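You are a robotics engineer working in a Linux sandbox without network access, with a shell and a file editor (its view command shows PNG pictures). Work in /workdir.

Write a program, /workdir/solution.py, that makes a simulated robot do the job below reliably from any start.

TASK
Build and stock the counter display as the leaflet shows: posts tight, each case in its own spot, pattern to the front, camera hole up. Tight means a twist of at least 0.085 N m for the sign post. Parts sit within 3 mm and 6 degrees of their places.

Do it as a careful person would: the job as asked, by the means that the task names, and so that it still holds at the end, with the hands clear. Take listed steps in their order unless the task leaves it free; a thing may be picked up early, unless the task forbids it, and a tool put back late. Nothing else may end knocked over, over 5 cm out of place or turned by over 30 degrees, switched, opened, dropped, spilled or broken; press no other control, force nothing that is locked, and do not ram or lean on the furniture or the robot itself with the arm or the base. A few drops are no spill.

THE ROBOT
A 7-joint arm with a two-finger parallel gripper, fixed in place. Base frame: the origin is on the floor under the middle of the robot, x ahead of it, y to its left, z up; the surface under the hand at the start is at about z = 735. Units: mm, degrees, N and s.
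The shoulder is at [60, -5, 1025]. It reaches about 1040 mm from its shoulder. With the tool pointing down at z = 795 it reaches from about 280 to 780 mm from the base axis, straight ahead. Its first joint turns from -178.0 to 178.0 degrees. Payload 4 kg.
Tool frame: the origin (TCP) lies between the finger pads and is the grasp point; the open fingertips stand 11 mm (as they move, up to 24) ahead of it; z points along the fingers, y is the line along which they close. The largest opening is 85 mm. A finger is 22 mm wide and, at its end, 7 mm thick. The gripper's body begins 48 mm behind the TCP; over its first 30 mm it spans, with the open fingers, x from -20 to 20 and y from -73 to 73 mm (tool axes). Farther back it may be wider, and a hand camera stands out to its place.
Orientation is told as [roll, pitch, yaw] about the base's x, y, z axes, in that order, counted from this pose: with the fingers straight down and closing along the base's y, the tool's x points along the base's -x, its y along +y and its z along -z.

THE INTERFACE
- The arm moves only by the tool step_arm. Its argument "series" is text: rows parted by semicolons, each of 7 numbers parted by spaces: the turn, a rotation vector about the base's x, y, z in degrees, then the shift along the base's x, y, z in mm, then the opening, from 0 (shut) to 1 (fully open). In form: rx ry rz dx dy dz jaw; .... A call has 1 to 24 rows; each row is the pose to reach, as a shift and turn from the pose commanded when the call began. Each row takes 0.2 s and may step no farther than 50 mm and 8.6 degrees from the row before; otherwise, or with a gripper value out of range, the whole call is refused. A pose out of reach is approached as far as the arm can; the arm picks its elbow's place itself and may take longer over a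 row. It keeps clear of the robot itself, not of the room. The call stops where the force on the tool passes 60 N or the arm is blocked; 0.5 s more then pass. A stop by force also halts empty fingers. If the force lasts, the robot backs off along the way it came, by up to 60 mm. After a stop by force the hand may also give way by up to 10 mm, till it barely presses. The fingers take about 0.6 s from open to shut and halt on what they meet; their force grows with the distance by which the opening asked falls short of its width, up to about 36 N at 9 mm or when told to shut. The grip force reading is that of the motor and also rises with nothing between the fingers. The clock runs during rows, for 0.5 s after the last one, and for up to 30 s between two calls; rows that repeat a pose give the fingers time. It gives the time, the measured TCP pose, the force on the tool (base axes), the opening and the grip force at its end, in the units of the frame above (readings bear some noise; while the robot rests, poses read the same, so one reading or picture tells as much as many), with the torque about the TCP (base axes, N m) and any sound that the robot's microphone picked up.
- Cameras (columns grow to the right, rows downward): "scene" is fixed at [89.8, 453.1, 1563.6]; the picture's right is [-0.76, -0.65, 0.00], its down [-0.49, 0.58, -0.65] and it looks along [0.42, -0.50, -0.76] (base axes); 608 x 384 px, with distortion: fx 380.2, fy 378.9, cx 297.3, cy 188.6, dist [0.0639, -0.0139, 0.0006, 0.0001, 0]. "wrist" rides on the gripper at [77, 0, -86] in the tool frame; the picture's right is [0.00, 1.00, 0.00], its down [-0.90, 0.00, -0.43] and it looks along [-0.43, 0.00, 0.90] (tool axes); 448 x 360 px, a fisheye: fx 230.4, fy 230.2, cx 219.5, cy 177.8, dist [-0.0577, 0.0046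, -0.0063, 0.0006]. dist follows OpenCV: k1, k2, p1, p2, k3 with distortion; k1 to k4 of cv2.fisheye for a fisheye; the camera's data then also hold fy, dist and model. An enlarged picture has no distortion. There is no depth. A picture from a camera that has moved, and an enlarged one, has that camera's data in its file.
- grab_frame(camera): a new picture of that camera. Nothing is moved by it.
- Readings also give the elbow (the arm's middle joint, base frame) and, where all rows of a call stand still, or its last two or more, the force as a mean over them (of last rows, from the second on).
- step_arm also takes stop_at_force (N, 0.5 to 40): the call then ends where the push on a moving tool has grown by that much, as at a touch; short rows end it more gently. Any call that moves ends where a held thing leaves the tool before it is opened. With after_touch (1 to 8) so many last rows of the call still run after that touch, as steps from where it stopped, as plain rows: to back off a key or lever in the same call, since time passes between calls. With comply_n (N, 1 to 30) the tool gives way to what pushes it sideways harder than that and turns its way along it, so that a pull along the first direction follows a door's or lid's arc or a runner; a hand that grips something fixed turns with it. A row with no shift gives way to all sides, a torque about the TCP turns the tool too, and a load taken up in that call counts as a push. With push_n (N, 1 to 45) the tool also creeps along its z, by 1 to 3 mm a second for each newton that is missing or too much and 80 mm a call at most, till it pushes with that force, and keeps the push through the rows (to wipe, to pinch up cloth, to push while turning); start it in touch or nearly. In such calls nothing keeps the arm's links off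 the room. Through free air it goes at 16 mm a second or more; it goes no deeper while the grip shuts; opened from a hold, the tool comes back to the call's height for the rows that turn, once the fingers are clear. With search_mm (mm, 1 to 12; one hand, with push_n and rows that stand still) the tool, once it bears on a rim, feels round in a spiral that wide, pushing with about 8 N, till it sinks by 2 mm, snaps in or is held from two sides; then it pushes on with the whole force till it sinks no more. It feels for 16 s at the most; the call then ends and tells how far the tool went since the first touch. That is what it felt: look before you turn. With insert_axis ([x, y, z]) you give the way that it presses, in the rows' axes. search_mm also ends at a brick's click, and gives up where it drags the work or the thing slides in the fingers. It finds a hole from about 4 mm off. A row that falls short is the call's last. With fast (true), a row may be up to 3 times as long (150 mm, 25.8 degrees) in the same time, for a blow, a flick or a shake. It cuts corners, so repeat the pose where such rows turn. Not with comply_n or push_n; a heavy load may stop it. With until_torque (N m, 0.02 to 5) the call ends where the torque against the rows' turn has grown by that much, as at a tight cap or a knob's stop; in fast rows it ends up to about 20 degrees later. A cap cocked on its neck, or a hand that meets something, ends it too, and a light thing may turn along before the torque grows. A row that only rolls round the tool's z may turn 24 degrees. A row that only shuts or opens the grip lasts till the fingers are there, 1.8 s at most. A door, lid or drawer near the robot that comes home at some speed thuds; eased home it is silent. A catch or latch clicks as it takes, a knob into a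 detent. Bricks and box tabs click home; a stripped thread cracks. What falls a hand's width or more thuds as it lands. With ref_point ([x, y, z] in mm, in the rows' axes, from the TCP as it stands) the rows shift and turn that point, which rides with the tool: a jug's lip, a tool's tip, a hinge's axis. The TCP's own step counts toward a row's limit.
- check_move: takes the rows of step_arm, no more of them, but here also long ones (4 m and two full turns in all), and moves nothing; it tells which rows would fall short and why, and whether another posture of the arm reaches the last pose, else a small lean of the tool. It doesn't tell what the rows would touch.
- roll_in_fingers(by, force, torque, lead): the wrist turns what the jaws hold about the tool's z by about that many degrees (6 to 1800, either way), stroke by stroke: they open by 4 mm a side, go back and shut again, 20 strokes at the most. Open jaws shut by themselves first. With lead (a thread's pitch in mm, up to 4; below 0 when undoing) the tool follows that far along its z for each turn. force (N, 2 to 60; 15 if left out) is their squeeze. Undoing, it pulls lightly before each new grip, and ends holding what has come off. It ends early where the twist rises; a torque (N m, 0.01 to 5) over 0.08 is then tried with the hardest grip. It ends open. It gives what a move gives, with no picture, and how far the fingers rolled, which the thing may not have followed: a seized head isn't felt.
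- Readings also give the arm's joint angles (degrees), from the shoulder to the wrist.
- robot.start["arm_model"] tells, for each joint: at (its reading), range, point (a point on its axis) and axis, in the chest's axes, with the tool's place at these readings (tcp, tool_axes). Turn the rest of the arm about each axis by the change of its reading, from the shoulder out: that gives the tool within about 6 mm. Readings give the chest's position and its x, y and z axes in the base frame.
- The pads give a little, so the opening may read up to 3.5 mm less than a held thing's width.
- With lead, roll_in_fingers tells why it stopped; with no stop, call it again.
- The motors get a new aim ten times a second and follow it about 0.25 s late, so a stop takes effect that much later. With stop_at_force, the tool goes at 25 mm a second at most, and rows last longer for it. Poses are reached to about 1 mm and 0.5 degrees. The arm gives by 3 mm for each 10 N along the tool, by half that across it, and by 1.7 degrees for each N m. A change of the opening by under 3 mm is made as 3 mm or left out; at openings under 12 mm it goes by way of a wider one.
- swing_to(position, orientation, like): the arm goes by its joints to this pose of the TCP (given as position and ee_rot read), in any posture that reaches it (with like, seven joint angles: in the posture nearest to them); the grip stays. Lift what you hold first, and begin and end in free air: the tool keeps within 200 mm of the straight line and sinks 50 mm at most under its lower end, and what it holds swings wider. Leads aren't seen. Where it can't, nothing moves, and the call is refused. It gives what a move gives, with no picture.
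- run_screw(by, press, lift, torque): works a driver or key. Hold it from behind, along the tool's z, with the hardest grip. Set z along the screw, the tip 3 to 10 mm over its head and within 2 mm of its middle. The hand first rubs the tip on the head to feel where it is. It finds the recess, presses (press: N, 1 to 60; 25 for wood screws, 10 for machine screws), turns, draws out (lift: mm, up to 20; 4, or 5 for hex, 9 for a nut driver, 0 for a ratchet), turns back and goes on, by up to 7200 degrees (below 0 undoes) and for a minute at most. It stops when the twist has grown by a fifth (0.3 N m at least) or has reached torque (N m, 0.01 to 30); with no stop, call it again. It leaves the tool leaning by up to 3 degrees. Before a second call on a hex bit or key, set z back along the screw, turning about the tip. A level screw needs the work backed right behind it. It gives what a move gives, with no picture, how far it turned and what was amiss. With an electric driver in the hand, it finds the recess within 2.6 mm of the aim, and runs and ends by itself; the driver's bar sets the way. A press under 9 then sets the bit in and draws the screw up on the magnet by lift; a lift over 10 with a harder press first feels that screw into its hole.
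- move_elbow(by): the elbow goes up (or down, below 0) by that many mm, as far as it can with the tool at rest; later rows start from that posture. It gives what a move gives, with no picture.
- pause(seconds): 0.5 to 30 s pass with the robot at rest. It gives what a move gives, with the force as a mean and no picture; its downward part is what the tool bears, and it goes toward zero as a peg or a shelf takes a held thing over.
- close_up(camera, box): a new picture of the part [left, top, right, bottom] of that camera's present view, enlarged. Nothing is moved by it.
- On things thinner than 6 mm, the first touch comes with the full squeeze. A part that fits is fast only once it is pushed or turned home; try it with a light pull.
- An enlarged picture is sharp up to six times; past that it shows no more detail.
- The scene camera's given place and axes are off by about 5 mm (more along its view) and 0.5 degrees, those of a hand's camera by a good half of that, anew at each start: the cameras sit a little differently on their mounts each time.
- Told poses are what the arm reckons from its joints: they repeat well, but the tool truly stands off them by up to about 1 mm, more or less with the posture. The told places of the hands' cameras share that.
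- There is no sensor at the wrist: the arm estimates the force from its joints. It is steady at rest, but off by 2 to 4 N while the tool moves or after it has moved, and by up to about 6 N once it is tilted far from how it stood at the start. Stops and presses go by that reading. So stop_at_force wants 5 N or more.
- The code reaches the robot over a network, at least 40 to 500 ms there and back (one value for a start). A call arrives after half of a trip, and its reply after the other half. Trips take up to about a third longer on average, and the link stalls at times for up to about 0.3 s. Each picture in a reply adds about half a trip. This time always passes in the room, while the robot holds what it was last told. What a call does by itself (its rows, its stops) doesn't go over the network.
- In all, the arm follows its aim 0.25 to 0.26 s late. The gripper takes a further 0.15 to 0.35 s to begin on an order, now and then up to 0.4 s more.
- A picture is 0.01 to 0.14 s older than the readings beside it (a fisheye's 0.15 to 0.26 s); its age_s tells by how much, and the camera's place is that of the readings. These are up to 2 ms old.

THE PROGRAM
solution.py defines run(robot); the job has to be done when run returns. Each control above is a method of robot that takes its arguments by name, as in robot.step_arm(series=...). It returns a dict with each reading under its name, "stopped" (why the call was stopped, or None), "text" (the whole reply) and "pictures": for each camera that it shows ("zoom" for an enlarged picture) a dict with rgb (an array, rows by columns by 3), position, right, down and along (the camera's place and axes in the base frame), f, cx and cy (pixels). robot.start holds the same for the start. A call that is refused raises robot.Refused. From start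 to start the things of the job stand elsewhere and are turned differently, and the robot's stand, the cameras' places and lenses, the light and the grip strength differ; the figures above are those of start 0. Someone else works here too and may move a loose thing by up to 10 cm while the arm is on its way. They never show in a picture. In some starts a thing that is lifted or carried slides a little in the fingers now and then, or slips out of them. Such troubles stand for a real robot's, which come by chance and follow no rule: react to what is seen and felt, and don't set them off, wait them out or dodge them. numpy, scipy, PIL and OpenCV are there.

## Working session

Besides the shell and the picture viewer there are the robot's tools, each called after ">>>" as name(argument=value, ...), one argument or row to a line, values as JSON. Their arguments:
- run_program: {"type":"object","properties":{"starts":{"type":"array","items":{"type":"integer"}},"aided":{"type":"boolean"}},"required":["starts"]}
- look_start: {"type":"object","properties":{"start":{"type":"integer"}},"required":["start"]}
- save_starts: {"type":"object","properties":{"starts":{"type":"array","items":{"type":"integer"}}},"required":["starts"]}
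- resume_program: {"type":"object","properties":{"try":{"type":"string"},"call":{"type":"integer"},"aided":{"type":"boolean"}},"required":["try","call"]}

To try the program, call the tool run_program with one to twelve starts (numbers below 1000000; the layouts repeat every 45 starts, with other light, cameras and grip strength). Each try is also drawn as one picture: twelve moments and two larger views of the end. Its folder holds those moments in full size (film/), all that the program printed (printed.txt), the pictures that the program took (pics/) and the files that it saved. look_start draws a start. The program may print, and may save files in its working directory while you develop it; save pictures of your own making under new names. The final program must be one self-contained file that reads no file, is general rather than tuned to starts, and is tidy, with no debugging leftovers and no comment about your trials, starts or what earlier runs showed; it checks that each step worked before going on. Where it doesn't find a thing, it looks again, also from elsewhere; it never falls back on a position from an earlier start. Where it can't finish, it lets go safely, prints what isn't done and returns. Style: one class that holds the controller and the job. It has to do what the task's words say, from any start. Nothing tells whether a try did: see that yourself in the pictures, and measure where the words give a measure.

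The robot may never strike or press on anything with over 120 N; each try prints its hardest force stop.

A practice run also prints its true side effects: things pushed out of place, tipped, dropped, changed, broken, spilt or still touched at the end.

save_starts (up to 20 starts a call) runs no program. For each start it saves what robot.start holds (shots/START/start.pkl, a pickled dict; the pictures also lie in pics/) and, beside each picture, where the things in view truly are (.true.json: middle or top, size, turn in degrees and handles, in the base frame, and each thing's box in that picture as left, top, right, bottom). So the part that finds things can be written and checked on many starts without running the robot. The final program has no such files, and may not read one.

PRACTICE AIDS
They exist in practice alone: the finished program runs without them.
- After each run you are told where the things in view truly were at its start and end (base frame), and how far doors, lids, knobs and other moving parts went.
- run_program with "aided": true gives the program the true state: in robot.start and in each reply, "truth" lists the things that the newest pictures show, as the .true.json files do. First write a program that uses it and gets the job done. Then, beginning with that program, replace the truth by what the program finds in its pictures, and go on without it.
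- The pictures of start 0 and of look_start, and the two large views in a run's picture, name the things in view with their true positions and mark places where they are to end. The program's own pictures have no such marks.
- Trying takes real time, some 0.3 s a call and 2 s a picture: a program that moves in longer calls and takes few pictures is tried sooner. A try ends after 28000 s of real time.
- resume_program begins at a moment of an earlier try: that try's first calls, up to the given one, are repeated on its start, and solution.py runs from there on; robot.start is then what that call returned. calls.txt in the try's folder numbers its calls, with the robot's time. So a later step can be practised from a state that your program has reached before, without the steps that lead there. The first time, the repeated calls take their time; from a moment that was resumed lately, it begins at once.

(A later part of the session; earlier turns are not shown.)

```bash
cd /workdir/dev/src; cat a_geom.py b_shapes.py d_job.py e_class.py
```

```text
"""Builds and stocks the counter display in the order of its leaflet.

The wrist camera is calibrated on the plinth. Every part is found by its colour and outline and is
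measured by laying a model of its edges on close-ups: before it is taken, in the hand just above
its seat, and after it is let go. Grips and routes are chosen against a box model of the bench.
Lengths are in mm and angles in degrees. A part's x runs along its length, its y to its back.
"""
from contextlib import suppress
from functools import partial
from itertools import product
from types import SimpleNamespace

import cv2
import numpy as np
from numpy.linalg import inv, norm
from scipy.optimize import least_squares, linear_sum_assignment
from scipy.sparse.csgraph import dijkstra
from scipy.spatial import ConvexHull
from scipy.spatial.transform import Rotation

DOWN = np.diag([-1.0, 1.0, -1.0, 1.0])
UP = np.array([0.0, 0.0, 1.0])
AXES = np.vstack([np.eye(3), -np.eye(3)])
UPPER_ARM, FOREARM, WRIST = 420.8, 314.3, 309.4
FULL_OPENING = 85.0
BENCH, MAT = 735.0, 741.0
BEVEL, GRAZE = 0.2, 0.07


# ---------------------------------------------------------------- poses and boxes

def pose(shift=(0, 0, 0), turn=(0, 0, 0)):
    """The 4 x 4 pose (or a stack of them) of a shift and a rotation vector."""
    shift, turn = np.broadcast_arrays(np.array(shift, float), np.array(turn, float))
    out = np.tile(np.eye(4), shift.shape[:-1] + (1, 1))
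    out[..., :3, :3] = Rotation.from_rotvec(np.radians(turn)).as_matrix()
    out[..., :3, 3] = shift
    return out


def turn_of(frame):
    return Rotation.from_matrix(frame[..., :3, :3]).as_rotvec(degrees=True)


def raised(frame, by):
    return pose((0, 0, by)) @ frame


def levelled(frame, height, top=0.0):
    """The pose stood upright at a height, under the point that lies so far up its z."""
    return pose((*apply(frame, top * UP)[:2], height), np.degrees(np.arctan2(frame[1, 0], frame[0, 0])) * UP)


def apply(frame, points):
    return np.asarray(points, float) @ frame[:3, :3].T + frame[:3, 3]


def unit(vectors):
    return vectors / (norm(vectors, axis=-1, keepdims=True) + 1e-12)


def dot(a, b):
    return (a * b).sum(-1)


def angle(a, b):
    return np.degrees(np.arccos(np.clip(dot(unit(a), unit(b)), -1, 1)))


def coordinates(tool, near):
    """Place, lean about x and y, and yaw of a tool pose; the yaw is counted nearest to near."""
    lean = unit(np.cross(-UP, tool[:3, 2])) * angle(-UP, tool[:3, 2])
    level = pose(turn=-lean) @ tool @ DOWN
    yaw = np.degrees(np.arctan2(level[1, 0], level[0, 0]))
    return np.r_[tool[:3, 3], lean[:2], yaw + 360 * round((near - yaw) / 360)]


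def tool_pose(coords):
    coords = np.array(coords, float)
    return pose(coords[..., :3], coords[..., 3:] * (1, 1, 0)) @ pose(turn=coords[..., 3:] * UP) @ DOWN


def box(low, high):
    """A box as five rows: its three axes, its middle and its half sides."""
    low, high = np.array(low, float), np.array(high, float)
    return np.vstack([np.eye(3), (low + high) / 2, np.abs(high - low) / 2])


def moved(frame, boxes):
    """The boxes as seen from outside a frame, or from outside each of a stack of frames."""
    frame = frame[..., None, :, :]
    rows = boxes[:, :4] @ np.swapaxes(frame[..., :3, :3], -1, -2)
    rows[..., 3, :] += frame[..., :3, 3]
    return np.concatenate([rows, np.broadcast_to(boxes[:, 4:], rows[..., :1, :].shape)], -2)


def lowest(frames, boxes):
    """For each frame, the height of the lowest corner of the boxes that ride on it."""
    riding = moved(frames, boxes)
    return (riding[..., 3, 2] - dot(np.abs(riding[..., :3, 2]), riding[..., 4, :])).min(-1)


def clearance(frames, moving, fixed, enough=25.0):
    """For each frame, the least gap between the boxes that ride on it and the fixed ones."""
    riding = moved(frames, moving)
    spans = [(np.abs(b[..., :3, :]) * b[..., 4, :, None]).sum(-2) for b in (riding, fixed)]
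    apart = np.abs(riding[:, :, None, 3] - fixed[:, 3]) - spans[0][:, :, None] - spans[1]
    frame, i, j = np.nonzero(apart.max(-1) < enough)
    a, b = riding[frame, i], fixed[j]
    crossed = np.cross(a[:, :3, None], b[:, None, :3]).reshape(-1, 9, 3)
    crossed = np.where(norm(crossed, axis=2, keepdims=True) > 1e-3, unit(crossed), UP)
    axes = np.concatenate([a[:, :3], b[:, :3], crossed], 1)
    gaps = np.abs(dot(axes, (a - b)[:, None, 3]))
    for side in (a, b):
        gaps -= dot(np.abs(axes @ np.swapaxes(side[:, :3], 1, 2)), side[:, None, 4])
    least = np.full(len(frames), enough)
    np.minimum.at(least, frame, gaps.max(1))
    return least


def hidden(points, eye, boxes, pad=0.0, behind_only=False):
    """Which points the boxes hide from the eye."""
    origin = dot(boxes[:, :3], (eye - boxes[:, 3])[:, None])
    ray = np.einsum('mij,nj->nmi', boxes[:, :3], points - eye) + 1e-9
    half = np.maximum(boxes[:, 4] + pad, 0.01)
    a, b = (-half - origin) / ray, (half - origin) / ray
    enter, leave = np.minimum(a, b).max(2), np.maximum(a, b).min(2)
    return ((enter < leave) & (enter > 0) & ((leave if behind_only else enter) < 1)).any(1)


# ---------------------------------------------------------------- the hand

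def fingertip(opening):
    """How far the fingertips stand ahead of the TCP."""
    return np.sqrt(57.5 ** 2 - (opening / 2 - 5.7) ** 2) - 33


def link(a, b, width, radius=6.0):
    """The box of a finger link between two joints given as (y, z)."""
    a, b = np.r_[0.0, a], np.r_[0.0, b]
    along = unit(b - a)
    half = width, radius, (norm(b - a) + radius) / 2
    return np.array([(1, 0, 0), np.cross(along, (1, 0, 0)), along, (a + b) / 2, half])


def drum(radius, low, high):
    bar = box((-radius, -0.41 * radius, low), (radius, 0.41 * radius, high))
    return list(moved(pose(turn=np.outer([0, 45, 90, 135], UP)), bar[None])[:, 0])


def hand_boxes(opening):
    """The gripper, its camera and the wrist in the tool frame."""
    pad, tip = opening / 2, fingertip(opening)
    knuckle = (pad + 25.2, tip - 50.5)
    crank = (np.interp(opening, (0, 12, 24, 85), (55, 57.5, 59.5, 62)),
             np.interp(opening, (0, 12, 24, 85), (-63, -66, -70, -87)))
    finger = np.array([box((-11, pad, tip - 37.5), (11, pad + 7, tip)),
                       box((-7.5, pad + 7, tip - 46), (7.5, pad + 13.3, tip - 6.5)),
                       link((pad + 8, tip - 38), knuckle, 13), link(knuckle, crank, 13),
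                       link(crank, (30.6, -93), 17.5), link((13.2, -77.5), (pad + 7.5, tip - 44), 19.5)])
    body = [box((-14, -28, -70), (14, 28, -48)), box((-26, -42, -102), (26, 42, -70)),
            box((-52, -17, -120), (0, 17, -84)), box((0, -15, -130), (55, 15, -98)),
            box((62, -14, -120), (98, 14, -82)), box((0, -47, -180), (77, 47, -142))]
    return np.array([*finger, *moved(pose(turn=(0, 0, 180)), finger), *body,
                     *drum(38, -142, -100), *drum(46, -260, -142), box((-60, -60, -360), (60, 60, -260))])


# ---------------------------------------------------------------- the parts

def oblong(x, y, z, at=(0, 0)):
    return np.array([(-x, -y, z), (x, -y, z), (x, y, z), (-x, y, z)], float) + (*at, 0)


def ring(radius, z, at=(0, 0), sides=24):
    turns = np.arange(sides) * 2 * np.pi / sides
    return np.c_[at[0] + radius * np.cos(turns), at[1] + radius * np.sin(turns), np.full(sides, z)]


def block(x, y, low, high, at=(0, 0)):
    return np.vstack([oblong(x, y, low, at), oblong(x, y, high, at)])


def rod(at, *profile):
    return np.vstack([ring(radius, z, at) for radius, z in profile])


def pin(x, y, foot):
    return rod((x, y), (3, foot), (3, foot + 5), (1.9, foot + 7))


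def socket(x, y):
    """The rim of a hole for a pin in the underside of a part."""
    return ring(3.6, 0, (x, y))[::-1]


def rounded(x, low, high, radius, y, inset=0.0):
    """An upright oblong with round corners."""
    turns = np.radians(np.arange(0, 91, 15))
    arc = (radius - inset) * np.c_[np.cos(turns), np.sin(turns)]
    top = np.vstack([arc + (x - radius, 0), (arc * (-1, 1))[::-1] - (x - radius, 0)])
    rim = np.vstack([top + (0, high - radius), (0, low + radius) - top])
    return np.c_[rim[:, 0], np.full(len(rim), y), rim[:, 1]]


def solid_edges(points):
    hull = ConvexHull(points)
    normals = hull.equations[:, :3]
    return [(*points[np.intersect1d(hull.simplices[i], hull.simplices[j])], normals[i], normals[j])
            for i, near in enumerate(hull.neighbors) for j in near
            if i < j and normals[i] @ normals[j] < 0.9999]


def notch(x, low, high):
    """The cut for the buttons in a side of a case, which is open to the back."""
    return np.array([(x, -2, low), (x, 5.7, low), (x, 5.7, high), (x, -2, high)])[::int(np.sign(x))]


def shape(solids, details=(), openings=(), notches=(), step=2.0, most=200, bulk=None, graze=0.0, **facts):
    """A model: boxes round its convex solids, and points on its edges with both face normals."""
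    edges = [edge for points in (*solids, *details) for edge in solid_edges(points)]
    for loop in (*openings, *notches):
        face = unit(np.cross(loop[1] - loop[0], loop[2] - loop[1]))
        edges += [(a, b, face, face) for a, b in zip(loop, np.roll(loop, 1, 0))]
    samples, lines, owed = [], [], 0.0
    for line, (a, b, one, other) in enumerate(edges):
        count, owed = divmod(owed + min(norm(b - a) / step, most), 1)
        samples += [(a + (b - a) * (k + 0.5) / count, unit(b - a), one, other) for k in range(int(count))]
        lines += [line] * int(count)
    samples, lines = np.array(samples), np.array(lines)
    for x, _, z in (loop.T for loop in notches):
        points = samples[:, 0]
        cut = (np.abs(points[:, :2] - (x[0], 5.7)).max(1) < 0.1) & (z.min() < points[:, 2]) & (points[:, 2] < z.max())
        samples, lines = samples[~cut], lines[~cut]
    solids = solids if bulk is None else [*solids, bulk]
    boxes = np.array([box(points.min(0), points.max(0)) for points in (*solids, *details)])
    every = np.vstack(solids)
    corners = np.array(list(product(*zip(every.min(0), every.max(0)))))
    return SimpleNamespace(edges=samples, lines=lines, boxes=boxes[:len(solids)], pins=boxes[len(solids):],
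                           corners=corners, step=step, graze=graze, **facts)


def resting(model, top):
    """The pose in which a model lies on the origin with one of its axes up and its longer side along x."""
    frame = pose(turn=(np.cross(top, UP) if top[2] == 0 else AXES[0]) * angle(top, UP))
    frame = pose(turn=90 * UP * np.argmax(np.ptp(apply(frame, model.corners), axis=0)[:2])) @ frame
    corners = apply(frame, model.corners)
    return pose(-np.r_[corners.mean(0)[:2], corners[:, 2].min()]) @ frame


def end_for_end(model, frames):
    """The poses, and those in which a model fills the same space turned by half a turn."""
    middle = pose(model.corners.mean(0))
    return [frame @ flip for frame in frames for flip in middle @ pose(turn=180 * np.eye(4, 3)) @ inv(middle)]


SIDES = (-1, 1)
COLUMNS = (-100.4, 0.0, 100.4)
HOLDER_PINS = [x + 28 * side for x in COLUMNS for side in SIDES]
FRONT_ROW, BACK_ROW, POST_ROW, CARD_ROW = -30.0, 28.0, 71.0, -68.0
RACK_ROWS = range(-125, 126, 50)
RISER_X, POST_X, CARD_X, CORNER = 150.4, 85.0, 75.0, 12.0
RISER_TOP, SHELF_TOP, HOLDER_FLOOR, SHOULDER, SLOT_DEPTH = 60.0, 10.0, 8.0, 235.0, 10.0

SHAPES = {
    'plinth': shape(
        [block(160, 85, -18, 0)],
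        [pin(x, FRONT_ROW, 0) for x in HOLDER_PINS]
        + [pin(RISER_X * i, BACK_ROW + 13 * j, 0) for i, j in product(SIDES, SIDES)]
        + [rod((POST_X * i, POST_ROW), (3, 0), (3, 13), (2.3, 14)) for i in SIDES],
        [oblong(30.7, 2, 0, (CARD_X * i, CARD_ROW)) for i in SIDES], step=3.0, face=(160, 85, 0)),
    'slot': shape([block(30.7, 2, -SLOT_DEPTH, 0)], step=1.5),
    'tray': shape([block(100, 100, -16, 0)], step=3.0, face=(100, 100, 0)),
    'rack': shape([block(54, 145, -21, 0)], [], [oblong(43.5, 6.2, 0, (0, y)) for y in RACK_ROWS],
                  step=3.0, face=(54, 145, 0)),
    'post': shape(
        [rod((0, 0), (6.9, 16), (6.9, SHOULDER)), rod((0, 0), (3, SHOULDER), (3, SHOULDER + 19), (1.2, SHOULDER + 22))],
        [], [ring(8.8, 16)], step=0.8, most=30, face=(7, 7, SHOULDER), bulk=block(9, 9, 0, 16)),
    'riser': shape([block(23, 9, 0, RISER_TOP)], [pin(13 * i, 0, RISER_TOP) for i in SIDES],
                   [socket(13 * i, 0) for i in SIDES], step=1.5, face=(23, 9, RISER_TOP)),
    'shelf': shape(
        [block(160, 22.75, 0, SHELF_TOP)], [pin(x, 0, SHELF_TOP) for x in HOLDER_PINS],
        [rim for i, j in product(SIDES, SIDES)
         for rim in (ring(3.6, SHELF_TOP, (RISER_X * i, 13 * j)), socket(RISER_X * i, 13 * j))],
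        face=(160, 23, SHELF_TOP)),
    'holder': shape([block(47.3, 11.9, 0, 26)], [], [oblong(43.8, 6.65, 26), socket(-28, 0), socket(28, 0)],
                    face=(47.3, 12, 26)),
    'sign': shape(
        [block(77.5, 2.5, 0, 50)] + [rod((POST_X * i, 0), (7.5, 0), (7.5, 30)) for i in SIDES], [],
        [ring(4, 30, (POST_X * i, 0)) for i in SIDES], face=(77.5, 2.5, 50)),
    'case': shape(
        [np.vstack([rounded(42.7, 0, 149, CORNER, y, inset)
                    for y, inset in ((5.7, 0), (-1.2, 0), (-3, 0.35), (-4.4, 1.3), (-5.35, 2.8), (-5.7, 4.5))])],
        [], [ring(3, 149, (-9.4, 0))], [notch(-42.7, 108.5, 127), notch(42.7, 98.5, 125)],
        graze=GRAZE, face=(42.7, 5.7, 149)),
    'card': shape([block(30, 1.5, 0, 46)], step=1.5, face=(30, 1.5, 46)),
}

# Bounds of log(red / green) and log(blue / green) in a picture without a colour cast.
TINTS = {'wood': (0.05, 0.45, -0.73, -0.09), 'purple': (0.08, 1.2, 0.08, 1.2), 'white': (-0.1, 0.1, -0.12, 0.12),
         'orange': (0.44, 1.6, -3.0, -0.17), 'yellow': (-0.1, 0.35, -3.0, -0.66), 'red': (0.52, 2.5, -0.42, 0.15),
         'green': (-3.0, -0.3, -2.0, -0.2), 'teal': (-3.0, -0.3, -0.18, 0.24), 'blue': (-3.0, 0.08, 0.3, 3.0),
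         None: (-9.0, 9.0, -9.0, 9.0)}

# ---------------------------------------------------------------- the job

def handling(depth, entry, shallower=(0,), turns=(0, 180), yaws=(0, 180), offsets=(0,), leans=(0,), cants=(0,),
             shorts=(0.4,), pick_cants=(0,), squeeze=12.0, play=9.0, bias=0.0, dip=0.0, wobble=0.4,
             aside=0.0, sag=18.0, sway=2.0):
    """How a kind of part may be held and set down.

    depth, shallower: how far the fingertips reach below its top, and how much less will do.
    entry: how far above its seat it meets its pins or slot.
    turns: the ways round in which it fits. yaws, offsets, leans: of the hand on the part.
    cants, shorts: how far it may be tipped, and how far above its seat it may be, when it is let go.
    play: how far short of that it may stop and still be safe in its seat.
    bias: how far behind the middle of its slot it enters best. dip: how far the end under the camera leads.
    wobble: how far it may tip or twist between the pads. aside: how far in front of its seat it is first measured.
    sag: the room that is kept under it on its way, in case it slides. sway: how far a slide may take it sideways.
< truncated lines 319-536 >
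...p.array((1, 1, 0.5, 0, 0, 0, 0, 0)), UP) * askew
            miss = apply(goal, point) - self.tool[:3, 3] - (pose(turn=turns[-1]) @ self.tool)[:3, :3] @ point
            if repeat and not askew and norm(miss[:2]) < 0.3 + 0.025 * repeat:
                break
            stop = self.send(miss + run_up, turns, stop_at_force=10)
            if stop or (repeat > 2 and norm(miss) > 6):
                raise RuntimeError(f'a move was stopped: {stop or "the arm falls short"}')

    def sink(self, goal, pace, force):
        """Goes down to a pose, or until a touch, with no turn. Tells how far above it the tool stays."""
        point = (0, 0, 0) if self.held is None else self.grip[:3, 3]
        way = apply(goal, point) - apply(self.tool, point)
        shares = np.r_[np.linspace(0, 1, min(int(norm(way) / pace), 21) + 2)[1:], 1]
        self.send(np.outer(shares, way), np.zeros((len(shares), 3)), stop_at_force=force)
        return (self.tool - goal)[2, 3]

    def set_jaws(self, opening):
        self.opening = float(np.clip(opening, 0, FULL_OPENING))
        self.send(np.zeros((2, 3)), np.zeros((2, 3)))

    # ------------------------------------------------------------ routes

    def obstacles(self, *but):
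        boxes = [moved(part.pose, part.shape.boxes) for part in self.parts
                 if not any(part is other for other in but)]
        return np.concatenate([self.keep_out, *boxes])

    def load(self):
        """The boxes that ride on the tool: the hand, and what it holds, also as that would hang after a slide."""
        hand = hand_boxes(self.reading['grip_width'])
        if self.held is None:
            return hand
        sagged = self.grip @ pose(-HANDLING[self.held.kind].sag * (self.tool @ self.grip)[2, :3])
        return np.concatenate([hand, *moved(np.array([self.grip, sagged]), self.held.shape.boxes)])

    def waypoints(self, start, goal):
        """The two ends, points over them and nearer to the arm, and points before the display."""
        points = [start, goal]
        places = [] if self.plinth is None else apply(self.plinth.pose, list(product((-260, 0, 260), (-130, -200), [0])))
        places = [np.r_[place[:2], max(start[2], goal[2]) + rise] for place in places for rise in (0, 60, 160)]
        for end, rise, pull in product((start, goal), (0, 25, 50, 90, 140, 200, 270, 350), (0, 80)):
            places.append(end[:3] + rise * UP + pull * unit((self.shoulder - end[:3]) * (1, 1, 0)))
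        points += [np.r_[place, (start + share * (goal - start))[3:]] for place in places for share in (0, 0.5, 1)]
        points = np.array(points)
        return points[np.sort(np.unique(points.round(1), axis=0, return_index=True)[1])]

    def best_route(self, start, goal):
        """The corners of the cheapest free way, or None. A leg is checked only once a way wants to use it."""
        load, obstacles = self.load(), self.obstacles(self.held)
        ends = tool_pose([start, goal])
        end_gaps = clearance(ends, load, obstacles)
        least_gap = min(4.0, end_gaps.min() - 0.5)
        most_strain = max(1.0, self.posture(ends)[1].max() + 0.05)

        def tolls(coords):
            tools = tool_pose(coords)
            gaps, strain = clearance(tools, load, obstacles), self.posture(tools)[1]
            allowed = (gaps >= least_gap) & (strain <= most_strain)
            return np.where(allowed, 0.15 * (25 - gaps) ** 2 + 300 * np.maximum(-gaps, 0) + 15 * strain ** 2, np.inf)

        points = self.waypoints(start, goal)
        points = points[np.isfinite(tolls(points))]
        lengths = norm((points[:, None] - points) * (1, 1, 1, 3, 3, 1), axis=2)
        costs = 25 + lengths * (1.1 + np.add.outer(*[tolls(points)] * 2) / 40)
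        checked, best, best_cost = set(), None, np.inf
        for turn in range(1500 if end_gaps[1] > -3 else 0):
            totals, before = dijkstra(costs, indices=1, return_predecessors=True)
            if totals[0] >= best_cost or (best is not None and turn > 80):
                break
            way = [0]
            while way[-1] != 1:
                way.append(before[way[-1]])
            for a, b in {tuple(sorted(leg)) for leg in zip(way, way[1:])} - checked:
                toll = tolls(np.linspace(points[a], points[b], int(lengths[a, b] / 10) + 2)).sum()
                costs[a, b] = costs[b, a] = 25 + lengths[a, b] + toll
                checked.add((a, b))
            if costs[way[:-1], way[1:]].sum() < best_cost - 1e-6:
                best, best_cost = points[way], costs[way[:-1], way[1:]].sum() - 1e-6
        return best

    def drive(self, way):
        """Follows the corners of a route. Tells whether the arm could reach them all."""
        for start, corner in zip(way, way[1:]):
            stop = self.follow(coordinates(self.tool, start[5]), corner, 30.0 if self.held is None else 18.0)
            if stop:
                raise RuntimeError(f'the way was stopped: {stop}')
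            if self.falls_short(corner):
                return False
            if abs(self.reading['joint angles'][2]) > 30 and abs(self.reading['joint angles'][6]) < 140:
                self.command('move_elbow', by=150)
        return True

    def travel(self, goal):
        """Goes to a pose by a route that keeps the hand and what it holds clear of the bench.

        Where the elbow comes up against the robot's body, the hand goes outward a little so that it can rise.
        """
        for _ in range(3):
            if self.held is None:
                self.raise_elbow()
            start, end = self.here(), self.unwound(goal)
            way = [] if norm(end - start) < 0.3 else self.best_route(start, end)
            if way is None:
                raise RuntimeError('there is no free route')
            if self.drive(way):
                return
            away = self.outward(self.tool, [25])
            if clearance(away, self.load(), self.obstacles(self.held))[0] > 4:
                self.move(away[0])
            self.command('move_elbow', by=150)
        raise RuntimeError('the arm falls short')

    def raise_elbow(self, anyway=False):
        """If the arm has strayed from the posture that the planning assumes, takes it up well above the bench."""
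        level = SURVEY_LEVEL + self.tool[2, 3] - lowest(self.tool, self.load()[[0, -1]])
        bearing = float(np.clip(self.bearing(self.tool[:3, 3]), -60, 60))
        for aside, reach, roll in product((0, 20, -20), (400, 450), (0, 60, -60, 120, -120)):
            joints = self.reading['joint angles']
            if not anyway and abs(joints[2]) < 75 and abs(joints[4]) < 130:
                return
            self.rise_to(level)
            place = apply(pose(self.shoulder, (bearing + aside) * UP), (reach, 0, level - self.shoulder[2]))
            yaw = (bearing + aside + roll) % 360 - 180
            with suppress(RuntimeError):
                self.command('swing_to', position=place.tolist(), orientation=[0.0, 0.0, yaw],
                             like=self.posture(tool_pose((*place, 0, 0, yaw)))[0].tolist())
                anyway = False

    # ------------------------------------------------------------ looking

    def as_view(self, picture):
        left, _, right = np.linalg.svd(np.c_[picture['right'], picture['down'], picture['along']])
        told = pose(picture['position'])
        told[:3, :3] = left @ right
        return SimpleNamespace(
            tool=self.tool, told=told, camera=told @ self.mount_error, centre=np.array([picture['cx'], picture['cy']]),
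            focal=np.array([picture['f'], picture.get('fy', picture['f'])]),
            dist=np.array(picture['dist']) if picture.get('model') == 'fisheye' else None,
            image=cv2.GaussianBlur(np.asarray(picture['rgb'], np.float32) / self.cast, (0, 0), 0.7), maps={},
            hand=moved(self.tool, hand_boxes(self.reading['grip_width'])))

    def wide_view(self):
        return self.as_view(self.robot.grab_frame(camera='wrist')['pictures']['wrist'])

    def close_view(self, points, margin=10):
        """A close-up that takes in the points."""
        self.lens.camera = self.tool @ self.mount @ self.mount_error
        pixels = project(self.lens, points)
        size = np.array(self.lens.image.shape[1::-1])
        half = np.clip(np.ptp(np.clip(pixels, 0, size), axis=0).max() / 2 + margin, 38, 125)
        middle = np.clip((pixels.min(0) + pixels.max(0)) / 2, half + 1, size - half - 1)
        frame = np.r_[middle - half, middle + half].astype(int).tolist()
        return self.as_view(self.robot.close_up(camera='wrist', box=frame)['pictures']['zoom'])

    def vantage(self, point, distance, used=(), level=0.0, subject=None):
        """A free pose nearby from which the camera looks down on a point, away from the used poses."""
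        eye_in_tool, obstacles = self.mount[:3, 3], self.obstacles(self.held)
        options = []
        for yaw, lean, stretch in product(range(0, 360, 30), LOOK_LEANS, (1, 1.2, 1.5, 1.9)):
            tool = tool_pose((0, 0, 0, *lean, yaw))
            sight = pose(turn=(0, -10, 0))[:3, 2] * distance * stretch
            tool[:3, 3] = point - tool[:3, :3] @ (eye_in_tool + sight)
            options.append((tool, 0.6 * norm(lean) + 40 * (stretch - 1)))
        tools, costs = map(np.array, zip(*options))
        joints, strain = self.posture(tools)
        eyes = (tools @ self.mount)[:, :3, 3]
        costs += 0.08 * np.abs(joints[:, 6] - self.reading['joint angles'][6]) + 0.3 * angle(eyes - point, UP)
        costs += 30 * strain ** 2 + 1e3 * (strain > 0.8) + 1e3 * (tools[:, 2, 3] < level)
        costs += 1e3 * (clearance(tools, self.load(), obstacles) < 20)
        costs += 60 * hidden(eyes, point + 5 * UP, self.obstacles(self.held, subject), 4.0)
        for other in used:
            costs += np.maximum(30 - angle(eyes - point, (other @ self.mount)[:3, 3] - point), 0) * 3
        if costs.min() >= 1e3:
            raise RuntimeError('there is no place to look from')
        return tools[costs.argmin()]

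    def outline(self, view, members, change):
        """Points, tangents, weights and line numbers of the members' edges that the view shows."""
        eye, found, strangers = view.camera[:3, 3], [], self.obstacles(*members)[1:]
        for number, part in enumerate(members):
            frame, edges = change @ part.pose, part.shape.edges
            sight = unit(apply(inv(frame), eye) - edges[:, 0])
            one, other, fold = dot(sight, edges[:, 2]), dot(sight, edges[:, 3]), dot(edges[:, 2], edges[:, 3])
            rim = (one > part.shape.graze) ^ (other > part.shape.graze)
            facing = np.where((fold < 0.8) | (fold > 0.99999), np.maximum(one, other) > GRAZE, rim)
            edges, lines = edges[facing], part.shape.lines[facing] * len(members) + number
            points = apply(frame, edges[:, 0])
            shown = inside(view, project(view, points), 5) & ~hidden(points, eye, view.hand, 1.0)
            shown &= ~hidden(points, eye, moved(frame, part.shape.boxes), -0.2, True)
            others = [moved(change @ other.pose, other.shape.boxes) for other in members if other is not part]
            shown &= ~hidden(points, eye, np.concatenate([strangers, *others]), -0.7)
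            found.append(np.c_[points, edges[:, 1] @ frame[:3, :3].T, 0 * lines + part.shape.step / 15, lines][shown])
        found = np.vstack(found)
        stride = len(found) // 700 + 1
        return found[::stride, :3], found[::stride, 3:6], found[::stride, 6] * stride, found[::stride, 7]

    def fit(self, views, members, spread, about=None, search=True):
        """The move that lays the members' edges on the views, and the share of the edges that it found.

        The edges of a held part count by what they tell of a slide between the pads. Edges that seldom have the
        part's colour beside them are those of something else.
        """
        frame = members[0].pose if about is None else about
        spread, total = np.array(spread, float), np.zeros(6)
        colour = members[0].colour if len(members) == 1 and members[0].colour != 'wood' else None
        back = inv(frame)
        outlines = [(view, *self.outline(view, members, np.eye(4))[:2]) for view in views if search]
        scores = [edge_score(*outline, frame, spread, colour) for outline in outlines if len(outline[1]) > 12]
        if scores:
            total = wide_step(scores) * spread
        change = frame @ pose(total[:3], total[3:]) @ back
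        outlines = [(view, inv(change), *self.outline(view, members, change)) for view in views]
        outlines = [outline for outline in outlines if len(outline[2]) > 12]
        if not outlines:
            return np.eye(4), 0.0
        lines = np.concatenate([outline[5] * len(outlines) + k for k, outline in enumerate(outlines)])
        lines = np.unique(lines, return_inverse=True)[1]
        for gate in (1.6, 1.0, 0.7, 0.5, 0.5):
            matches = []
            for view, undo, points, tangents, weights, _ in outlines:
                points, tangents = apply(change @ undo, points), tangents @ (change @ undo)[:3, :3].T
                offsets, directions, trust, gates = nearest_edges(view, points, tangents, gate, colour)
                matches.append((leverage(change @ frame, points, directions), offsets, trust * weights, gates))
            rows, offsets, trust, gates = map(np.concatenate, zip(*matches))
            total += robust_step(rows, offsets, trust, gates, lines, total, spread)
            change = frame @ pose(total[:3], total[3:]) @ back
        weights = np.concatenate([outline[4] for outline in outlines])
        counts = rarity(rows[:, ::2], weights) if members[0] is self.held else importance(rows, weights)
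        coloured = np.concatenate([sample(favour(view, colour), project(view, apply(change @ undo, points))[None])[0]
                                   for view, undo, points, *_ in outlines]) > 0.6
        found = (trust > 0) & (np.abs(offsets) < 0.8 * gates)
        return change, float(counts @ found * min(1.0, 0.2 + 2 * np.average(coloured, weights=weights)))

    def family(self, part):
        """The part and all that it carries."""
        return [part] + [member for other in self.parts if other.carrier is part for member in self.family(other)]

    def shift(self, part, change):
        for member in self.family(part):
            member.pose = change @ member.pose

    def measure(self, part, views, *spreads, least=GOOD_FIT, search=True):
        """Brings a part's pose up to date if the views show it, searching ever wider while the fit is poor."""
        change, share = np.eye(4), -1.0
        for spread in spreads:
            if share < CLEAR_FIT:
                wider = self.fit(views, [part], spread, search=search)
                change, share = wider if wider[1] > share + 0.06 else (change, share)
        if share >= least:
            self.shift(part, change)
        return share >= least
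```

```bash
cd /workdir/dev/src; cat d_job.py; sed -n 1,150p e_class.py
```

```text
# ---------------------------------------------------------------- the job

def handling(depth, entry, shallower=(0,), turns=(0, 180), yaws=(0, 180), offsets=(0,), leans=(0,), cants=(0,),
             shorts=(0.4,), pick_cants=(0,), squeeze=12.0, play=9.0, bias=0.0, dip=0.0, wobble=0.4,
             aside=0.0, sag=18.0, sway=2.0):
    """How a kind of part may be held and set down.

    depth, shallower: how far the fingertips reach below its top, and how much less will do.
    entry: how far above its seat it meets its pins or slot.
    turns: the ways round in which it fits. yaws, offsets, leans: of the hand on the part.
    cants, shorts: how far it may be tipped, and how far above its seat it may be, when it is let go.
    play: how far short of that it may stop and still be safe in its seat.
    bias: how far behind the middle of its slot it enters best. dip: how far the end under the camera leads.
    wobble: how far it may tip or twist between the pads. aside: how far in front of its seat it is first measured.
    sag: the room that is kept under it on its way, in case it slides. sway: how far a slide may take it sideways.
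    """
    return SimpleNamespace(**locals())


def both_ways(*values):
    return (0, *values, *(-value for value in values))


HANDLING = {
    'post': handling(36, 14, shallower=(0, -70, -130), turns=range(0, 360, 15), yaws=range(0, 360, 30),
                     leans=(*both_ways(6, 12, 18), -45), sway=0.6),
    'riser': handling(20, 7, yaws=(0, 90, 180, 270), leans=(*both_ways(10, 20), -45)),
    'shelf': handling(8.3, 7, shallower=(0, 3), offsets=both_ways(12, 24, 50, 80), leans=both_ways(6),
                      pick_cants=both_ways(3, 6), play=2.0),
    'holder': handling(20, 7, shallower=(0, 7), offsets=both_ways(12, 24), leans=both_ways(7, 14, 22),
                       cants=both_ways(4, 8, 10, 12)),
    'sign': handling(22, 22, turns=(0,), leans=both_ways(8, 16), aside=22.0, sag=4.0),
    'case': handling(22, 18, turns=(0,), offsets=(33,), leans=both_ways(7, 14, 21), cants=both_ways(2, 3.5, 5, 6),
                     shorts=(1, 5), play=3.5, bias=-0.4, dip=4.5, wobble=2.0, aside=28.0, sag=24.0),
    'card': handling(16, SLOT_DEPTH, turns=(0,), yaws=(90, 270), offsets=(0, 6.5),
                     leans=both_ways(8, 10, 13, 17, 22, 28, 36, 44), cants=both_ways(3, 6), shorts=(1.5,), squeeze=2.0, sag=8.0),
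}


def leaflet():
    """The leaflet's steps: kind, colour, seat on the plinth, and the earlier steps whose parts carry it."""
    steps = []

    def entry(kind, colour, place, on=(), yaw=0):
        return SimpleNamespace(kind=kind, colour=colour, seat=pose(place, yaw * UP), on=list(on),
                               part=None, done=kind == 'slot', tries=TRIES, turned=0.0)

    def add(*facts, **more):
        steps.append(entry(*facts, **more))
        return steps[-1]

    deck = RISER_TOP + SHELF_TOP
    posts = [add('post', None, (POST_X * side, POST_ROW, 0)) for side in SIDES]
    risers = [add('riser', 'white', (RISER_X * side, BACK_ROW, 0), yaw=90) for side in SIDES]
    shelf = add('shelf', 'wood', (0, BACK_ROW, RISER_TOP), risers)
    back = [add('holder', 'purple', (x, BACK_ROW, deck), [shelf]) for x in COLUMNS]
    front = [add('holder', 'purple', (x, FRONT_ROW, 0)) for x in COLUMNS]
    add('sign', 'purple', (0, POST_ROW, SHOULDER), posts)
    for holder, colour in zip(back + front, CASE_COLOURS):
        add('case', colour, holder.seat[:3, 3] + HOLDER_FLOOR * UP, [holder])
    for side, colour in zip(SIDES, ('yellow', 'red')):
        slot = entry('slot', None, (CARD_X * side, CARD_ROW, 0))
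        add('card', colour, slot.seat[:3, 3] - SLOT_DEPTH * UP, [slot])
    return steps


CASE_COLOURS = ('teal', 'orange', 'yellow', 'white', 'blue', 'green')
# What the tray holds, on its own pins and in its own slots.
TRAY = [('post', None, pose((-80, 60, 0))), ('post', None, pose((-20, 60, 0))),
        ('sign', 'purple', pose((60, 0, 0), -90 * UP)),
        ('card', 'yellow', pose((-55, -75, -SLOT_DEPTH))), ('card', 'red', pose((-55, -25, -SLOT_DEPTH)))]
# The cases lean a little to the front in their rack.
RACK = [('case', None, pose((0, y, -15), (2, 0, 0))) for y in RACK_ROWS]
LOOSE = {'shelf': ('wood', 1), 'riser': ('white', 2), 'holder': ('purple', 6)}
# How far a part may be off from where it is expected: shifts and turns in its own frame.
SPREADS = {'post': (1, 1, 0.7, 0.7, 0.7, 0.01), 'sign': (1.5, 1.5, 1, 1.5, 0.2, 1), 'card': (1.5, 1.5, 1, 4, 0.2, 1),
           'case': (1.5, 1.5, 0.8, 2, 0.1, 1), 'riser': (2, 2, 2, 2, 2, 2), 'shelf': (2, 2, 1.5, 0.3, 0.5, 1),
           'holder': (2.5, 2.5, 3, 2.5, 2.5, 2)}
STAND_SPREAD, SEATED = (1.5, 1.5, 0.5, 0.03, 0.03, 0.5), (1, 1, 0.4, 0.05, 0.05, 0.7)
# For a fallen part: how widely a round searches, what share of edges fits by chance, and how many poses it keeps.
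FALLEN_ROUNDS = ((1.0, 0.5, 8), (0.7, 0.55, 3), (0.3, 0.65, 1))
PATCHES = [*product((300, 0, -300), [-120], [0]), *product((-300, 0, 300), [160], [0])]
TRIES = 7
LET_GO = 7.0
PITCH, TIGHT = 1.25, 0.125
NUDGES = [(0, 0), (0, 0), (0, 0.8), (0, -0.8), (1.2, 0), (-1.2, 0), (0, 1.6), (0, -1.6), (2.5, 0), (-2.5, 0)]
PARKING = range(-240, 241, 60), (-140, -180)
# How far a held part may have slid down and swung, the likeliest first.
SLIDES = sorted(product(range(0, 29, 7), both_ways(3, 6, 10, 14, 18, 22, 26, 30)),
                key=lambda slide: slide[0] + 2 * abs(slide[1]))
HARD = 150.0
STEADY = 100.0
SURVEY_LEVEL = 1100.0
LOOK_LEANS = [(0, 0)] + [lean for by in (15, -15, 30, -30) for lean in ((by, 0), (0, by))]
GOOD_FIT, FAIR_FIT, SURE_FIT, CLEAR_FIT = 0.6, 0.68, 0.76, 0.82


class DisplayBuilder:
    """The controller and the job. A step that goes wrong raises RuntimeError and is tried again."""

    def __init__(self, robot):
        self.robot = robot
        self.reading = robot.start
        self.opening = FULL_OPENING
        self.steps = leaflet()
        self.parts = []
        self.plinth = self.tray = self.rack = self.held = None
        self.deck = MAT + 18
        self.grip = self.spare_place = np.eye(4)
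        self.width = 0.0
        self.misses = []
        self.upset = self.reviewed = self.parking = False
        self.keep_out = [box((-1500, -1500, 0), (1500, 1500, MAT))]
        points = np.array(robot.start['arm_model']['point'])
        self.shoulder = robot.start['chest position'] + np.r_[points[0, :2], points[1, 2]] @ robot.start['chest axes']
        self.keep_out.append(box(self.shoulder - (50, 50, 400), self.shoulder + 50))
        self.mount_error, self.cast = np.eye(4), np.ones(3, np.float32)
        self.lens = self.as_view(robot.start['pictures']['wrist'])
        self.mount = inv(self.tool) @ self.lens.camera

    # ------------------------------------------------------------ the arm

    @property
    def tool(self):
        turn = Rotation.from_euler('xyz', self.reading['ee_rot'], degrees=True).as_rotvec(degrees=True)
        return pose(self.reading['position'], turn) @ DOWN

    def bearing(self, points):
        offset = points - self.shoulder
        return np.degrees(np.arctan2(offset[..., 1], offset[..., 0]))

    def outward(self, tool, distances):
        return pose(np.outer(distances, unit((tool[:3, 3] - self.shoulder) * (1, 1, 0)))) @ tool

    def posture(self, tools):
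        """Joint angles with the elbow up, and the strain: 0 for an easy pose, over 1 for one out of reach."""
        pointing = tools[..., :3, 2]
        wrist = tools[..., :3, 3] - WRIST * pointing
        line, reach = unit(wrist - self.shoulder), norm(wrist - self.shoulder, axis=-1, keepdims=True)
        out = np.clip((UPPER_ARM ** 2 - FOREARM ** 2 + reach ** 2) / (2 * reach), -UPPER_ARM, UPPER_ARM)
        upper = out * line + np.sqrt(UPPER_ARM ** 2 - out ** 2) * unit(UP - line * line[..., 2:])
        fore = wrist - self.shoulder - upper
        bend = angle(fore, pointing)
        roll = np.degrees(np.arctan2(dot(fore, tools[..., :3, 1]), dot(fore, tools[..., :3, 0])))
        pitch = angle(upper, UP) * np.sign(dot(upper[..., :2], line[..., :2]))
        joints = np.stack([self.bearing(wrist), pitch, 0 * bend, angle(upper, fore), 0 * bend, bend, roll], -1)
        reach = reach[..., 0]
        twist = angle(np.cross(fore, pointing), np.cross(upper, fore)) * (bend > 12)
        strain = np.max([(262 - reach) / 17, (reach - 700) / 28, (bend - 104) / 10, (np.abs(roll) - 155) / 18,
                         (twist - 70) / 115, (20 - bend) / 26], 0)
        return joints, np.maximum(strain, 0)

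    def unwound(self, tool, roll=None):
        """A tool pose's coordinates, with the yaw counted as the last joint has to turn for it."""
        joints = self.posture(tool)[0]
        return coordinates(tool, joints[0] + 180 + (joints[6] if roll is None else roll))

    def here(self):
        return self.unwound(self.tool, self.reading['joint angles'][6])

    def command(self, name, **arguments):
        try:
            self.reading = getattr(self.robot, name)(**arguments)
        except self.robot.Refused as refusal:
            raise RuntimeError(f'{name} was refused: {refusal}') from None
        if self.held is not None:
            self.check_grip()
        return self.reading['stopped']

    def check_grip(self):
        """Tells by the opening if the held part has slipped out.

        A post that has slid down to its thin end is to be stood on the plinth and taken anew.
        """
        width = self.reading['grip_width']
        if width < self.opening + 0.8 or 'left the tool' in (self.reading['stopped'] or ''):
            self.held.pose, self.held.lost = self.tool @ self.grip, True
            self.held = None
            raise RuntimeError('the part slipped out')
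        if self.held.kind == 'post' and width < self.width - 5:
            tip = apply(inv(self.grip), fingertip(width) * UP)
            self.grip, self.width = self.grip @ pose((tip[2] - SHOULDER - 10) * UP), width
            self.spare_place, self.parking = levelled(self.tool @ self.grip, self.deck), True
            self.spare_place[:2, 3] = self.plinth.pose[:2, 3]
            raise RuntimeError('the part slid down')

    def send(self, shifts, turns, **options):
        rows = [(*turn, *shift, self.opening / FULL_OPENING) for shift, turn in zip(shifts, turns)]
        return self.command('step_arm', series=';'.join(' '.join(f'{v:.3f}' for v in row) for row in rows), **options)

    def falls_short(self, coords):
        return norm(coordinates(self.tool, coords[5]) - coords) > 10

    def follow(self, start, goal, pace, **options):
        """Goes straight from one set of coordinates to another, at about pace mm a row. Tells what stopped it."""
        rows = max(norm((goal - start)[:3]) / pace, norm((goal - start)[3:]) / min(5.0, 0.4 * pace))
        legs = int(rows / 21) + 1
        share = np.linspace(0, 1, int(rows / legs) + 2)
        if not options:
            share = share ** 2 * (3 - 2 * share)
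        for leg in range(legs):
            coords = start + np.outer((leg + np.r_[share, 1, 1]) / legs, goal - start)
            tools = tool_pose(coords)
            stop = self.send(tools[1:, :3, 3] - tools[0, :3, 3], turn_of(tools[1:] @ inv(tools[0])), **options)
            if stop or self.falls_short(coords[-1]):
                return stop
        return None

    def slide(self, goal, pace=8.0, **options):
        """A short straight move. Tells what stopped it."""
        start = self.here()
        return self.follow(start, coordinates(goal, start[5]), pace, **options)

    def move(self, goal, pace=8.0):
        """A short straight move that nothing should stop."""
        stop = self.slide(goal, pace)
        if stop:
            raise RuntimeError(f'a move was stopped: {stop}')

    def rise_to(self, level):
        if self.tool[2, 3] < level - 10:
            self.move(raised(self.tool, level - self.tool[2, 3]), 25.0)

    def trim(self, goal):
        """Comes down to a pose, always by the same run-up, until the lag of the joints is allowed for."""
        point = (0, 0, 0) if self.held is None else self.grip[:3, 3]
        aside = unit(np.cross(UP, goal[:3, 3] - self.shoulder))
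        run_up = np.outer((1.5, 1.5, 0, 0, 0, 0, 0, 0), aside) + np.outer((8, 8, 7, 5, 3, 1.5, 0, 0), UP)
        self.move(raised(goal, 8))
        for repeat in range(9):
            yaw = turn_of(goal @ inv(self.tool))[2]
            askew = self.held is not None and abs(yaw) > 0.08 + 0.03 * repeat
            turns = np.outer(yaw + np.array((1, 1, 0.5, 0, 0, 0, 0, 0)), UP) * askew
            miss = apply(goal, point) - self.tool[:3, 3] - (pose(turn=turns[-1]) @ self.tool)[:3, :3] @ point
            if repeat and not askew and norm(miss[:2]) < 0.3 + 0.025 * repeat:
                break
            stop = self.send(miss + run_up, turns, stop_at_force=10)
            if stop or (repeat > 2 and norm(miss) > 6):
                raise RuntimeError(f'a move was stopped: {stop or "the arm falls short"}')

    def sink(self, goal, pace, force):
        """Goes down to a pose, or until a touch, with no turn. Tells how far above it the tool stays."""
        point = (0, 0, 0) if self.held is None else self.grip[:3, 3]
        way = apply(goal, point) - apply(self.tool, point)
        shares = np.r_[np.linspace(0, 1, min(int(norm(way) / pace), 21) + 2)[1:], 1]
        self.send(np.outer(shares, way), np.zeros((len(shares), 3)), stop_at_force=force)
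        return (self.tool - goal)[2, 3]
```

```bash
cd /workdir/dev/src; cat f_2plan.py f_4job.py
```

```text
    # ------------------------------------------------------------ choosing grips

    def seat(self, step):
        """Where a step's part belongs, following the play of the parts that carry it."""
        seat = self.plinth.pose @ step.seat
        if not step.on:
            return seat
        ends = np.outer(SIDES, (SHAPES[step.kind].face[0], 0, 0))
        carriers = step.on[0], step.on[-1]
        ends = np.array([apply(inv(seat) @ on.part.pose @ inv(on.seat) @ step.seat, end)
                         for on, end in zip(carriers, ends)])
        return seat @ pose(ends.mean(0) * (1, 1, 0), np.degrees((ends[1] - ends[0])[1] / norm(ends[1] - ends[0])) * UP)

    def difficulty(self, tools, width, *but):
        """The cost of working at each tool pose and of rising from it: near things and near the arm's limits."""
        tools = np.concatenate([raised(tools, by) for by in (0, 14, 32, 48)])
        pins = [moved(part.pose, part.shape.pins) for part in self.parts if not any(part is other for other in but)]
        obstacles = np.concatenate([self.obstacles(*but)[1:], *pins])
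        gaps = clearance(tools, hand_boxes(width + LET_GO), obstacles, 12.0).reshape(4, -1).min(0)
        strain = self.posture(tools)[1].reshape(4, -1)[:3].max(0)
        beyond = (strain > 1) | (angle(tools[:len(gaps), :3, 2], -UP) > 57)
        return 0.25 * (12 - gaps) ** 2 + 60 * np.maximum(1 - gaps, 0) + 20 * strain ** 2 + 500 * beyond

    def best_placing(self, step, part, hold, width):
        """The cost of the best way to set a part down, and the part's poses in the seat as it enters and ends."""
        rule = HANDLING[step.kind]
        turn, cant, short = np.array(list(product(rule.turns, rule.cants, rule.shorts))).T
        tipped = pose(turn=np.outer(cant, unit(np.cross(hold[:3, 1], UP))))
        lift = short + width / 2 * np.abs(np.sin(np.radians(cant)))
        aside = tipped[:, :3, 2] * (1, 1, 0) * (rule.entry - lift[:, None]) / 2
        round_ = pose(turn=np.outer(turn, UP))
        corner = pose((np.sign(hold[0, 3]) * (part.shape.face[0] - CORNER), 0, CORNER))
        tipped = tipped @ corner @ pose(turn=(0, np.sign(hold[0, 3]) * rule.dip, 0)) @ inv(corner)
        enter = round_ @ pose((0, rule.bias, rule.entry)) @ tipped
        end = round_ @ pose(np.outer(lift, UP) - aside) @ tipped
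        tools = self.seat(step) @ end @ hold
        costs = self.difficulty(tools, width, part) + 0.8 * np.abs(cant) + 0.6 * short
        if step.kind == 'post':
            costs += 0.1 * np.abs(self.posture(tools)[0][:, 6] - 40)
        best = costs.argmin()
        return costs[best], SimpleNamespace(enter=enter[best], end=end[best], round=round_[best])

    def best_parking(self, part, top, hold, width):
        """The cost of the best way to lay a part aside with one of its axes up, and the tool pose for it.

        A post is laid along the plinth, where the hand has room to lean either way.
        """
        spots = product(*PARKING, [MAT - self.deck]) if part.kind != 'post' else [(0, 0, 0)]
        spots = np.array([(*spot_, yaw) for spot_ in spots for yaw in range(0, 360, 30 if spot_[2] else 180)])
        places = self.plinth.pose @ pose(spots[:, :3], spots[:, 3:] * UP) @ resting(part.shape, top)
        costs = self.difficulty(places @ hold, width, part) + 1e3 * (lowest(places @ hold, hand_boxes(width)) < MAT)
        costs += 10 * (25 - clearance(raised(places, 25 * (part.kind == 'post')), part.shape.boxes, self.obstacles(part)[1:]))
        costs += 0.05 * norm((places - self.plinth.pose)[:, :2, 3], axis=1)
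        if top[2] == 0:
            across, ahead = np.cross(top, UP), -unit(top + UP)
            again = pose(part.shape.corners.mean(0) + top * (abs(top) @ part.shape.corners[-1]) - 10 * ahead)
            again[:3, :3] = np.c_[np.cross(across, ahead), across, ahead]
            costs += np.minimum(*[self.difficulty(places @ again @ pose(turn=turn * UP), 30, part) for turn in (0, 180)]) / 2
        return costs.min(), places[costs.argmin()] @ hold

    def reaching(self, part, holds, width):
        """The tool poses for some holds, raised to clear what the part lies on, and their costs."""
        tools, hand = part.pose @ holds, np.concatenate([hand_boxes(width), hand_boxes(width + 13)])
        lifts = np.maximum(lowest(part.pose, part.shape.boxes) + 1.7 - lowest(tools, hand), 0)
        tools = pose(np.outer(lifts, UP)) @ tools
        lever = norm((tools @ (0, 0, fingertip(width), 1))[:, :2] - apply(part.pose, part.shape.corners.mean(0))[:2], axis=1)
        costs = self.difficulty(tools, width + 4, part) + lifts + 0.08 * lever + (lever / 20) ** 2
        costs += 1e3 * ((lifts > 9) | (clearance(tools, hand_boxes(width)[12:], moved(part.pose, part.shape.boxes)) < 2))
        for miss in self.misses:
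            costs += 40 * (norm((tools - miss)[:, :3] * (30, 30, 30, 1), axis=(1, 2)) < 10)
        return tools, costs + 0.004 * np.abs(self.posture(tools)[0][:, 6] - self.reading['joint angles'][6])

    def direct_grips(self, step, part):
        """Ways to take a part straight to its seat, each with a function that tells the cost of the rest."""
        rule, face = HANDLING[part.kind], part.shape.face
        cants = np.array(rule.pick_cants, float)
        for yaw, offset, lean, less in product(rule.yaws, rule.offsets, rule.leans, rule.shallower):
            length, width = 2 * np.array(face[:2] if yaw % 180 == 0 else face[1::-1])
            height = face[2] - rule.depth + less + 11 * abs(np.sin(np.radians(lean)))
            grasp = pose(height * UP, yaw * UP) @ DOWN @ pose((offset, 0, 0))
            wrist = pose(turn=(0, lean, 0)) @ pose(-fingertip(width) * UP)
            tools, costs = self.reaching(part, grasp @ pose(turn=np.outer(cants, AXES[0])) @ wrist, width)
            costs += 2.5 * np.abs(cants) - 0.04 * offset + 0.2 * abs(lean) + max(2 * less, -0.05 * less)
            costs += 2 * max(offset - length / 2, 0)
            hold = inv(part.pose) @ tools[0]
            yield SimpleNamespace(cost=costs.min(), tool=tools[costs.argmin()], hold=hold, width=width, slack=3.0,
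                                  rest=partial(self.best_placing, step, part, hold, width), parks=False)

    def parking_grips(self, part):
        """Ways to move a part to a free spot, as much nearer to upright as one grip allows."""
        points, up = part.shape.edges[:, 0], part.pose[2, :3]
        middle, size = (points.min(0) + points.max(0)) / 2, np.ptp(points, axis=0)
        turns_left = [0 if top[2] == 1 else 1 if 0 < np.abs(np.cross(top, UP)) @ size < 70 else 2 for top in AXES]
        for across in (axis for axis in AXES if abs(axis) @ size < 70 and abs(axis @ up) < 0.7):
            width, down = abs(across) @ size, -unit(up - across * (across @ up))
            grasp = pose(middle)
            grasp[:3, :3] = np.c_[np.cross(across, down), across, down]
            length, _, height = size @ np.abs(grasp[:3, :3]) / 2
            offset, depth, lean, cant = np.array(list(product(
                both_ways(0.35 * length, 0.7 * length), (min(2 * height - 8, 26), min(height, 13)),
                both_ways(15, 30, 45), both_ways(10, 20, 30)))).T
            holds = grasp @ pose(np.c_[offset, 0 * offset, depth - height], np.outer(lean, AXES[1]))
            wrist = pose(-fingertip(width) * UP)
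            tools, costs = self.reaching(part, holds @ pose(turn=np.outer(cant, AXES[0])) @ wrist, width)
            costs += HARD + 0.1 * np.abs(lean) + 1.5 * np.abs(cant) + (26 - depth)
            costs += 1e3 * (width * np.abs(np.sin(np.radians(cant))) > height + 0.1)
            for k, (top, left) in product(np.argsort(costs), zip(AXES, turns_left)):
                hold = inv(part.pose) @ tools[k] @ inv(wrist) @ pose(turn=(-cant[k], 0, 0)) @ wrist
                hold = pose(across * (across @ (middle - hold[:3, 3]))) @ hold
                if hold[:3, 2] @ top < -0.55 and across @ top == 0 and abs(top) @ size < STEADY and costs[k] < 3 * HARD:
                    yield SimpleNamespace(cost=costs[k] + 60 * left, tool=tools[k], hold=hold, width=width, parks=True,
                                          slack=3 + abs(cant[k]) / 3, rest=partial(self.best_parking, part, top, hold, width))

    def best_grip(self, step, part):
        """The cheapest way to take a part: its cost, the tool pose, the hold and the width between the pads."""
        best = SimpleNamespace(cost=np.inf)
        upright = part.pose[2, 2] > 0.9
        may_park = (part.kind in LOOSE or part.kind == 'post' and not upright) and part.parked < (1 if upright else 4)
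        for plans in (self.direct_grips(step, part), self.parking_grips(part) if may_park else ()):
            for plan in sorted(plans, key=lambda plan: plan.cost) if best.cost > HARD else ():
                if plan.cost < best.cost:
                    cost, plan.end = plan.rest()
                    plan.cost += cost
                    best = plan if plan.cost < best.cost else best
        return best
    # ------------------------------------------------------------ the whole job

    def install(self, step):
        """Does one step of the leaflet, or what is left of it."""
        if step.part is None or step.part.carrier is not self.plinth:
            if self.held is None:
                self.fetch(step)
            self.set_down(step)
        if step.kind == 'post':
            self.screw(step)
        if step.kind == 'case':
            self.straighten(step)
        step.done = True

    def recover(self, trouble):
        """Gets the hand free after something has gone wrong, and finds the stand that may have been moved."""
        if self.held is None:
            self.set_jaws(self.reading['grip_width'] + LET_GO)
            self.withdraw()
        else:
            self.move(raised(self.tool, 15), 3.0)
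        self.raise_elbow(anyway='falls short' in trouble)
        for stand in (self.plinth, self.tray, self.rack):
            if stand is not None and (stand.kind in trouble or stand is self.plinth and 'tight' in trouble):
                self.find_again(stand)

    def attempt(self, step, action, stake=1):
        """Runs an action for a step, at the cost of some of the step's tries if it goes wrong."""
        try:
            action(step)
        except RuntimeError as trouble:
            print(f'{step.kind}: {trouble}')
            step.tries -= stake
            with suppress(RuntimeError):
                self.recover(str(trouble))

    def track_down(self, step):
        """Finds a step's lost part. If it is not in its seat, it may have upset others as it fell."""
        self.find_lost(step.part)
        if not self.sits(step):
            step.done, self.upset = False, True

    def check(self, step):
        top = apply(step.part.pose, step.part.shape.face[2] * UP)
        self.travel(self.vantage(top, 200, subject=step.part))
        self.inspect(step)
        if step.kind == 'case':
            self.straighten(step)

    def review(self):
        """Looks again at each part on the display, but for those that are vouched for by a part which they carry."""
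        self.upset, self.reviewed = False, True
        for step in reversed(self.steps):
            if step.done and not any(on is step for other in self.steps if other.done for on in other.on):
                self.attempt(step, self.check)

    def put_back(self):
        """Lets go of a part that cannot be fitted, where it was taken from."""
        with suppress(RuntimeError):
            self.park()
        if self.held is not None:
            with suppress(RuntimeError):
                self.sink(raised(self.tool, -400), 20.0, 6)
                self.let_go()
                self.withdraw()

    def work(self):
        """Does the steps in their order. Lost parts are tracked down first, and the display is reviewed last."""
        while True:
            open_steps = [step for step in self.steps if step.tries > 0]
            lost = [step for step in open_steps if step.part is not None and step.part.lost]
            ready = [step for step in open_steps if not step.done and all(on.done and not on.part.lost for on in step.on)]
            if lost:
                self.attempt(lost[0], self.track_down, 3)
            elif self.held is not None and (self.parking or not ready or ready[0].part is not self.held):
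                self.put_back()
                if self.held is not None:
                    return
            elif ready and not self.upset:
                self.attempt(ready[0], self.install)
                self.reviewed = False
            elif self.upset or not self.reviewed:
                self.review()
            else:
                return

    def build(self):
        """Does the whole job, takes the hand away and tells what is not done."""
        try:
            self.start_up()
            self.survey(self.complete)
            self.work()
        except RuntimeError as trouble:
            print(trouble)
        with suppress(RuntimeError):
            self.withdraw()
        undone = [f'step {number} ({step.kind})' for number, step in enumerate(self.steps, 1)
                  if not step.done or step.part.lost]
        print('Not done: ' + ', '.join(undone) if undone else 'The display is built and stocked.')
```

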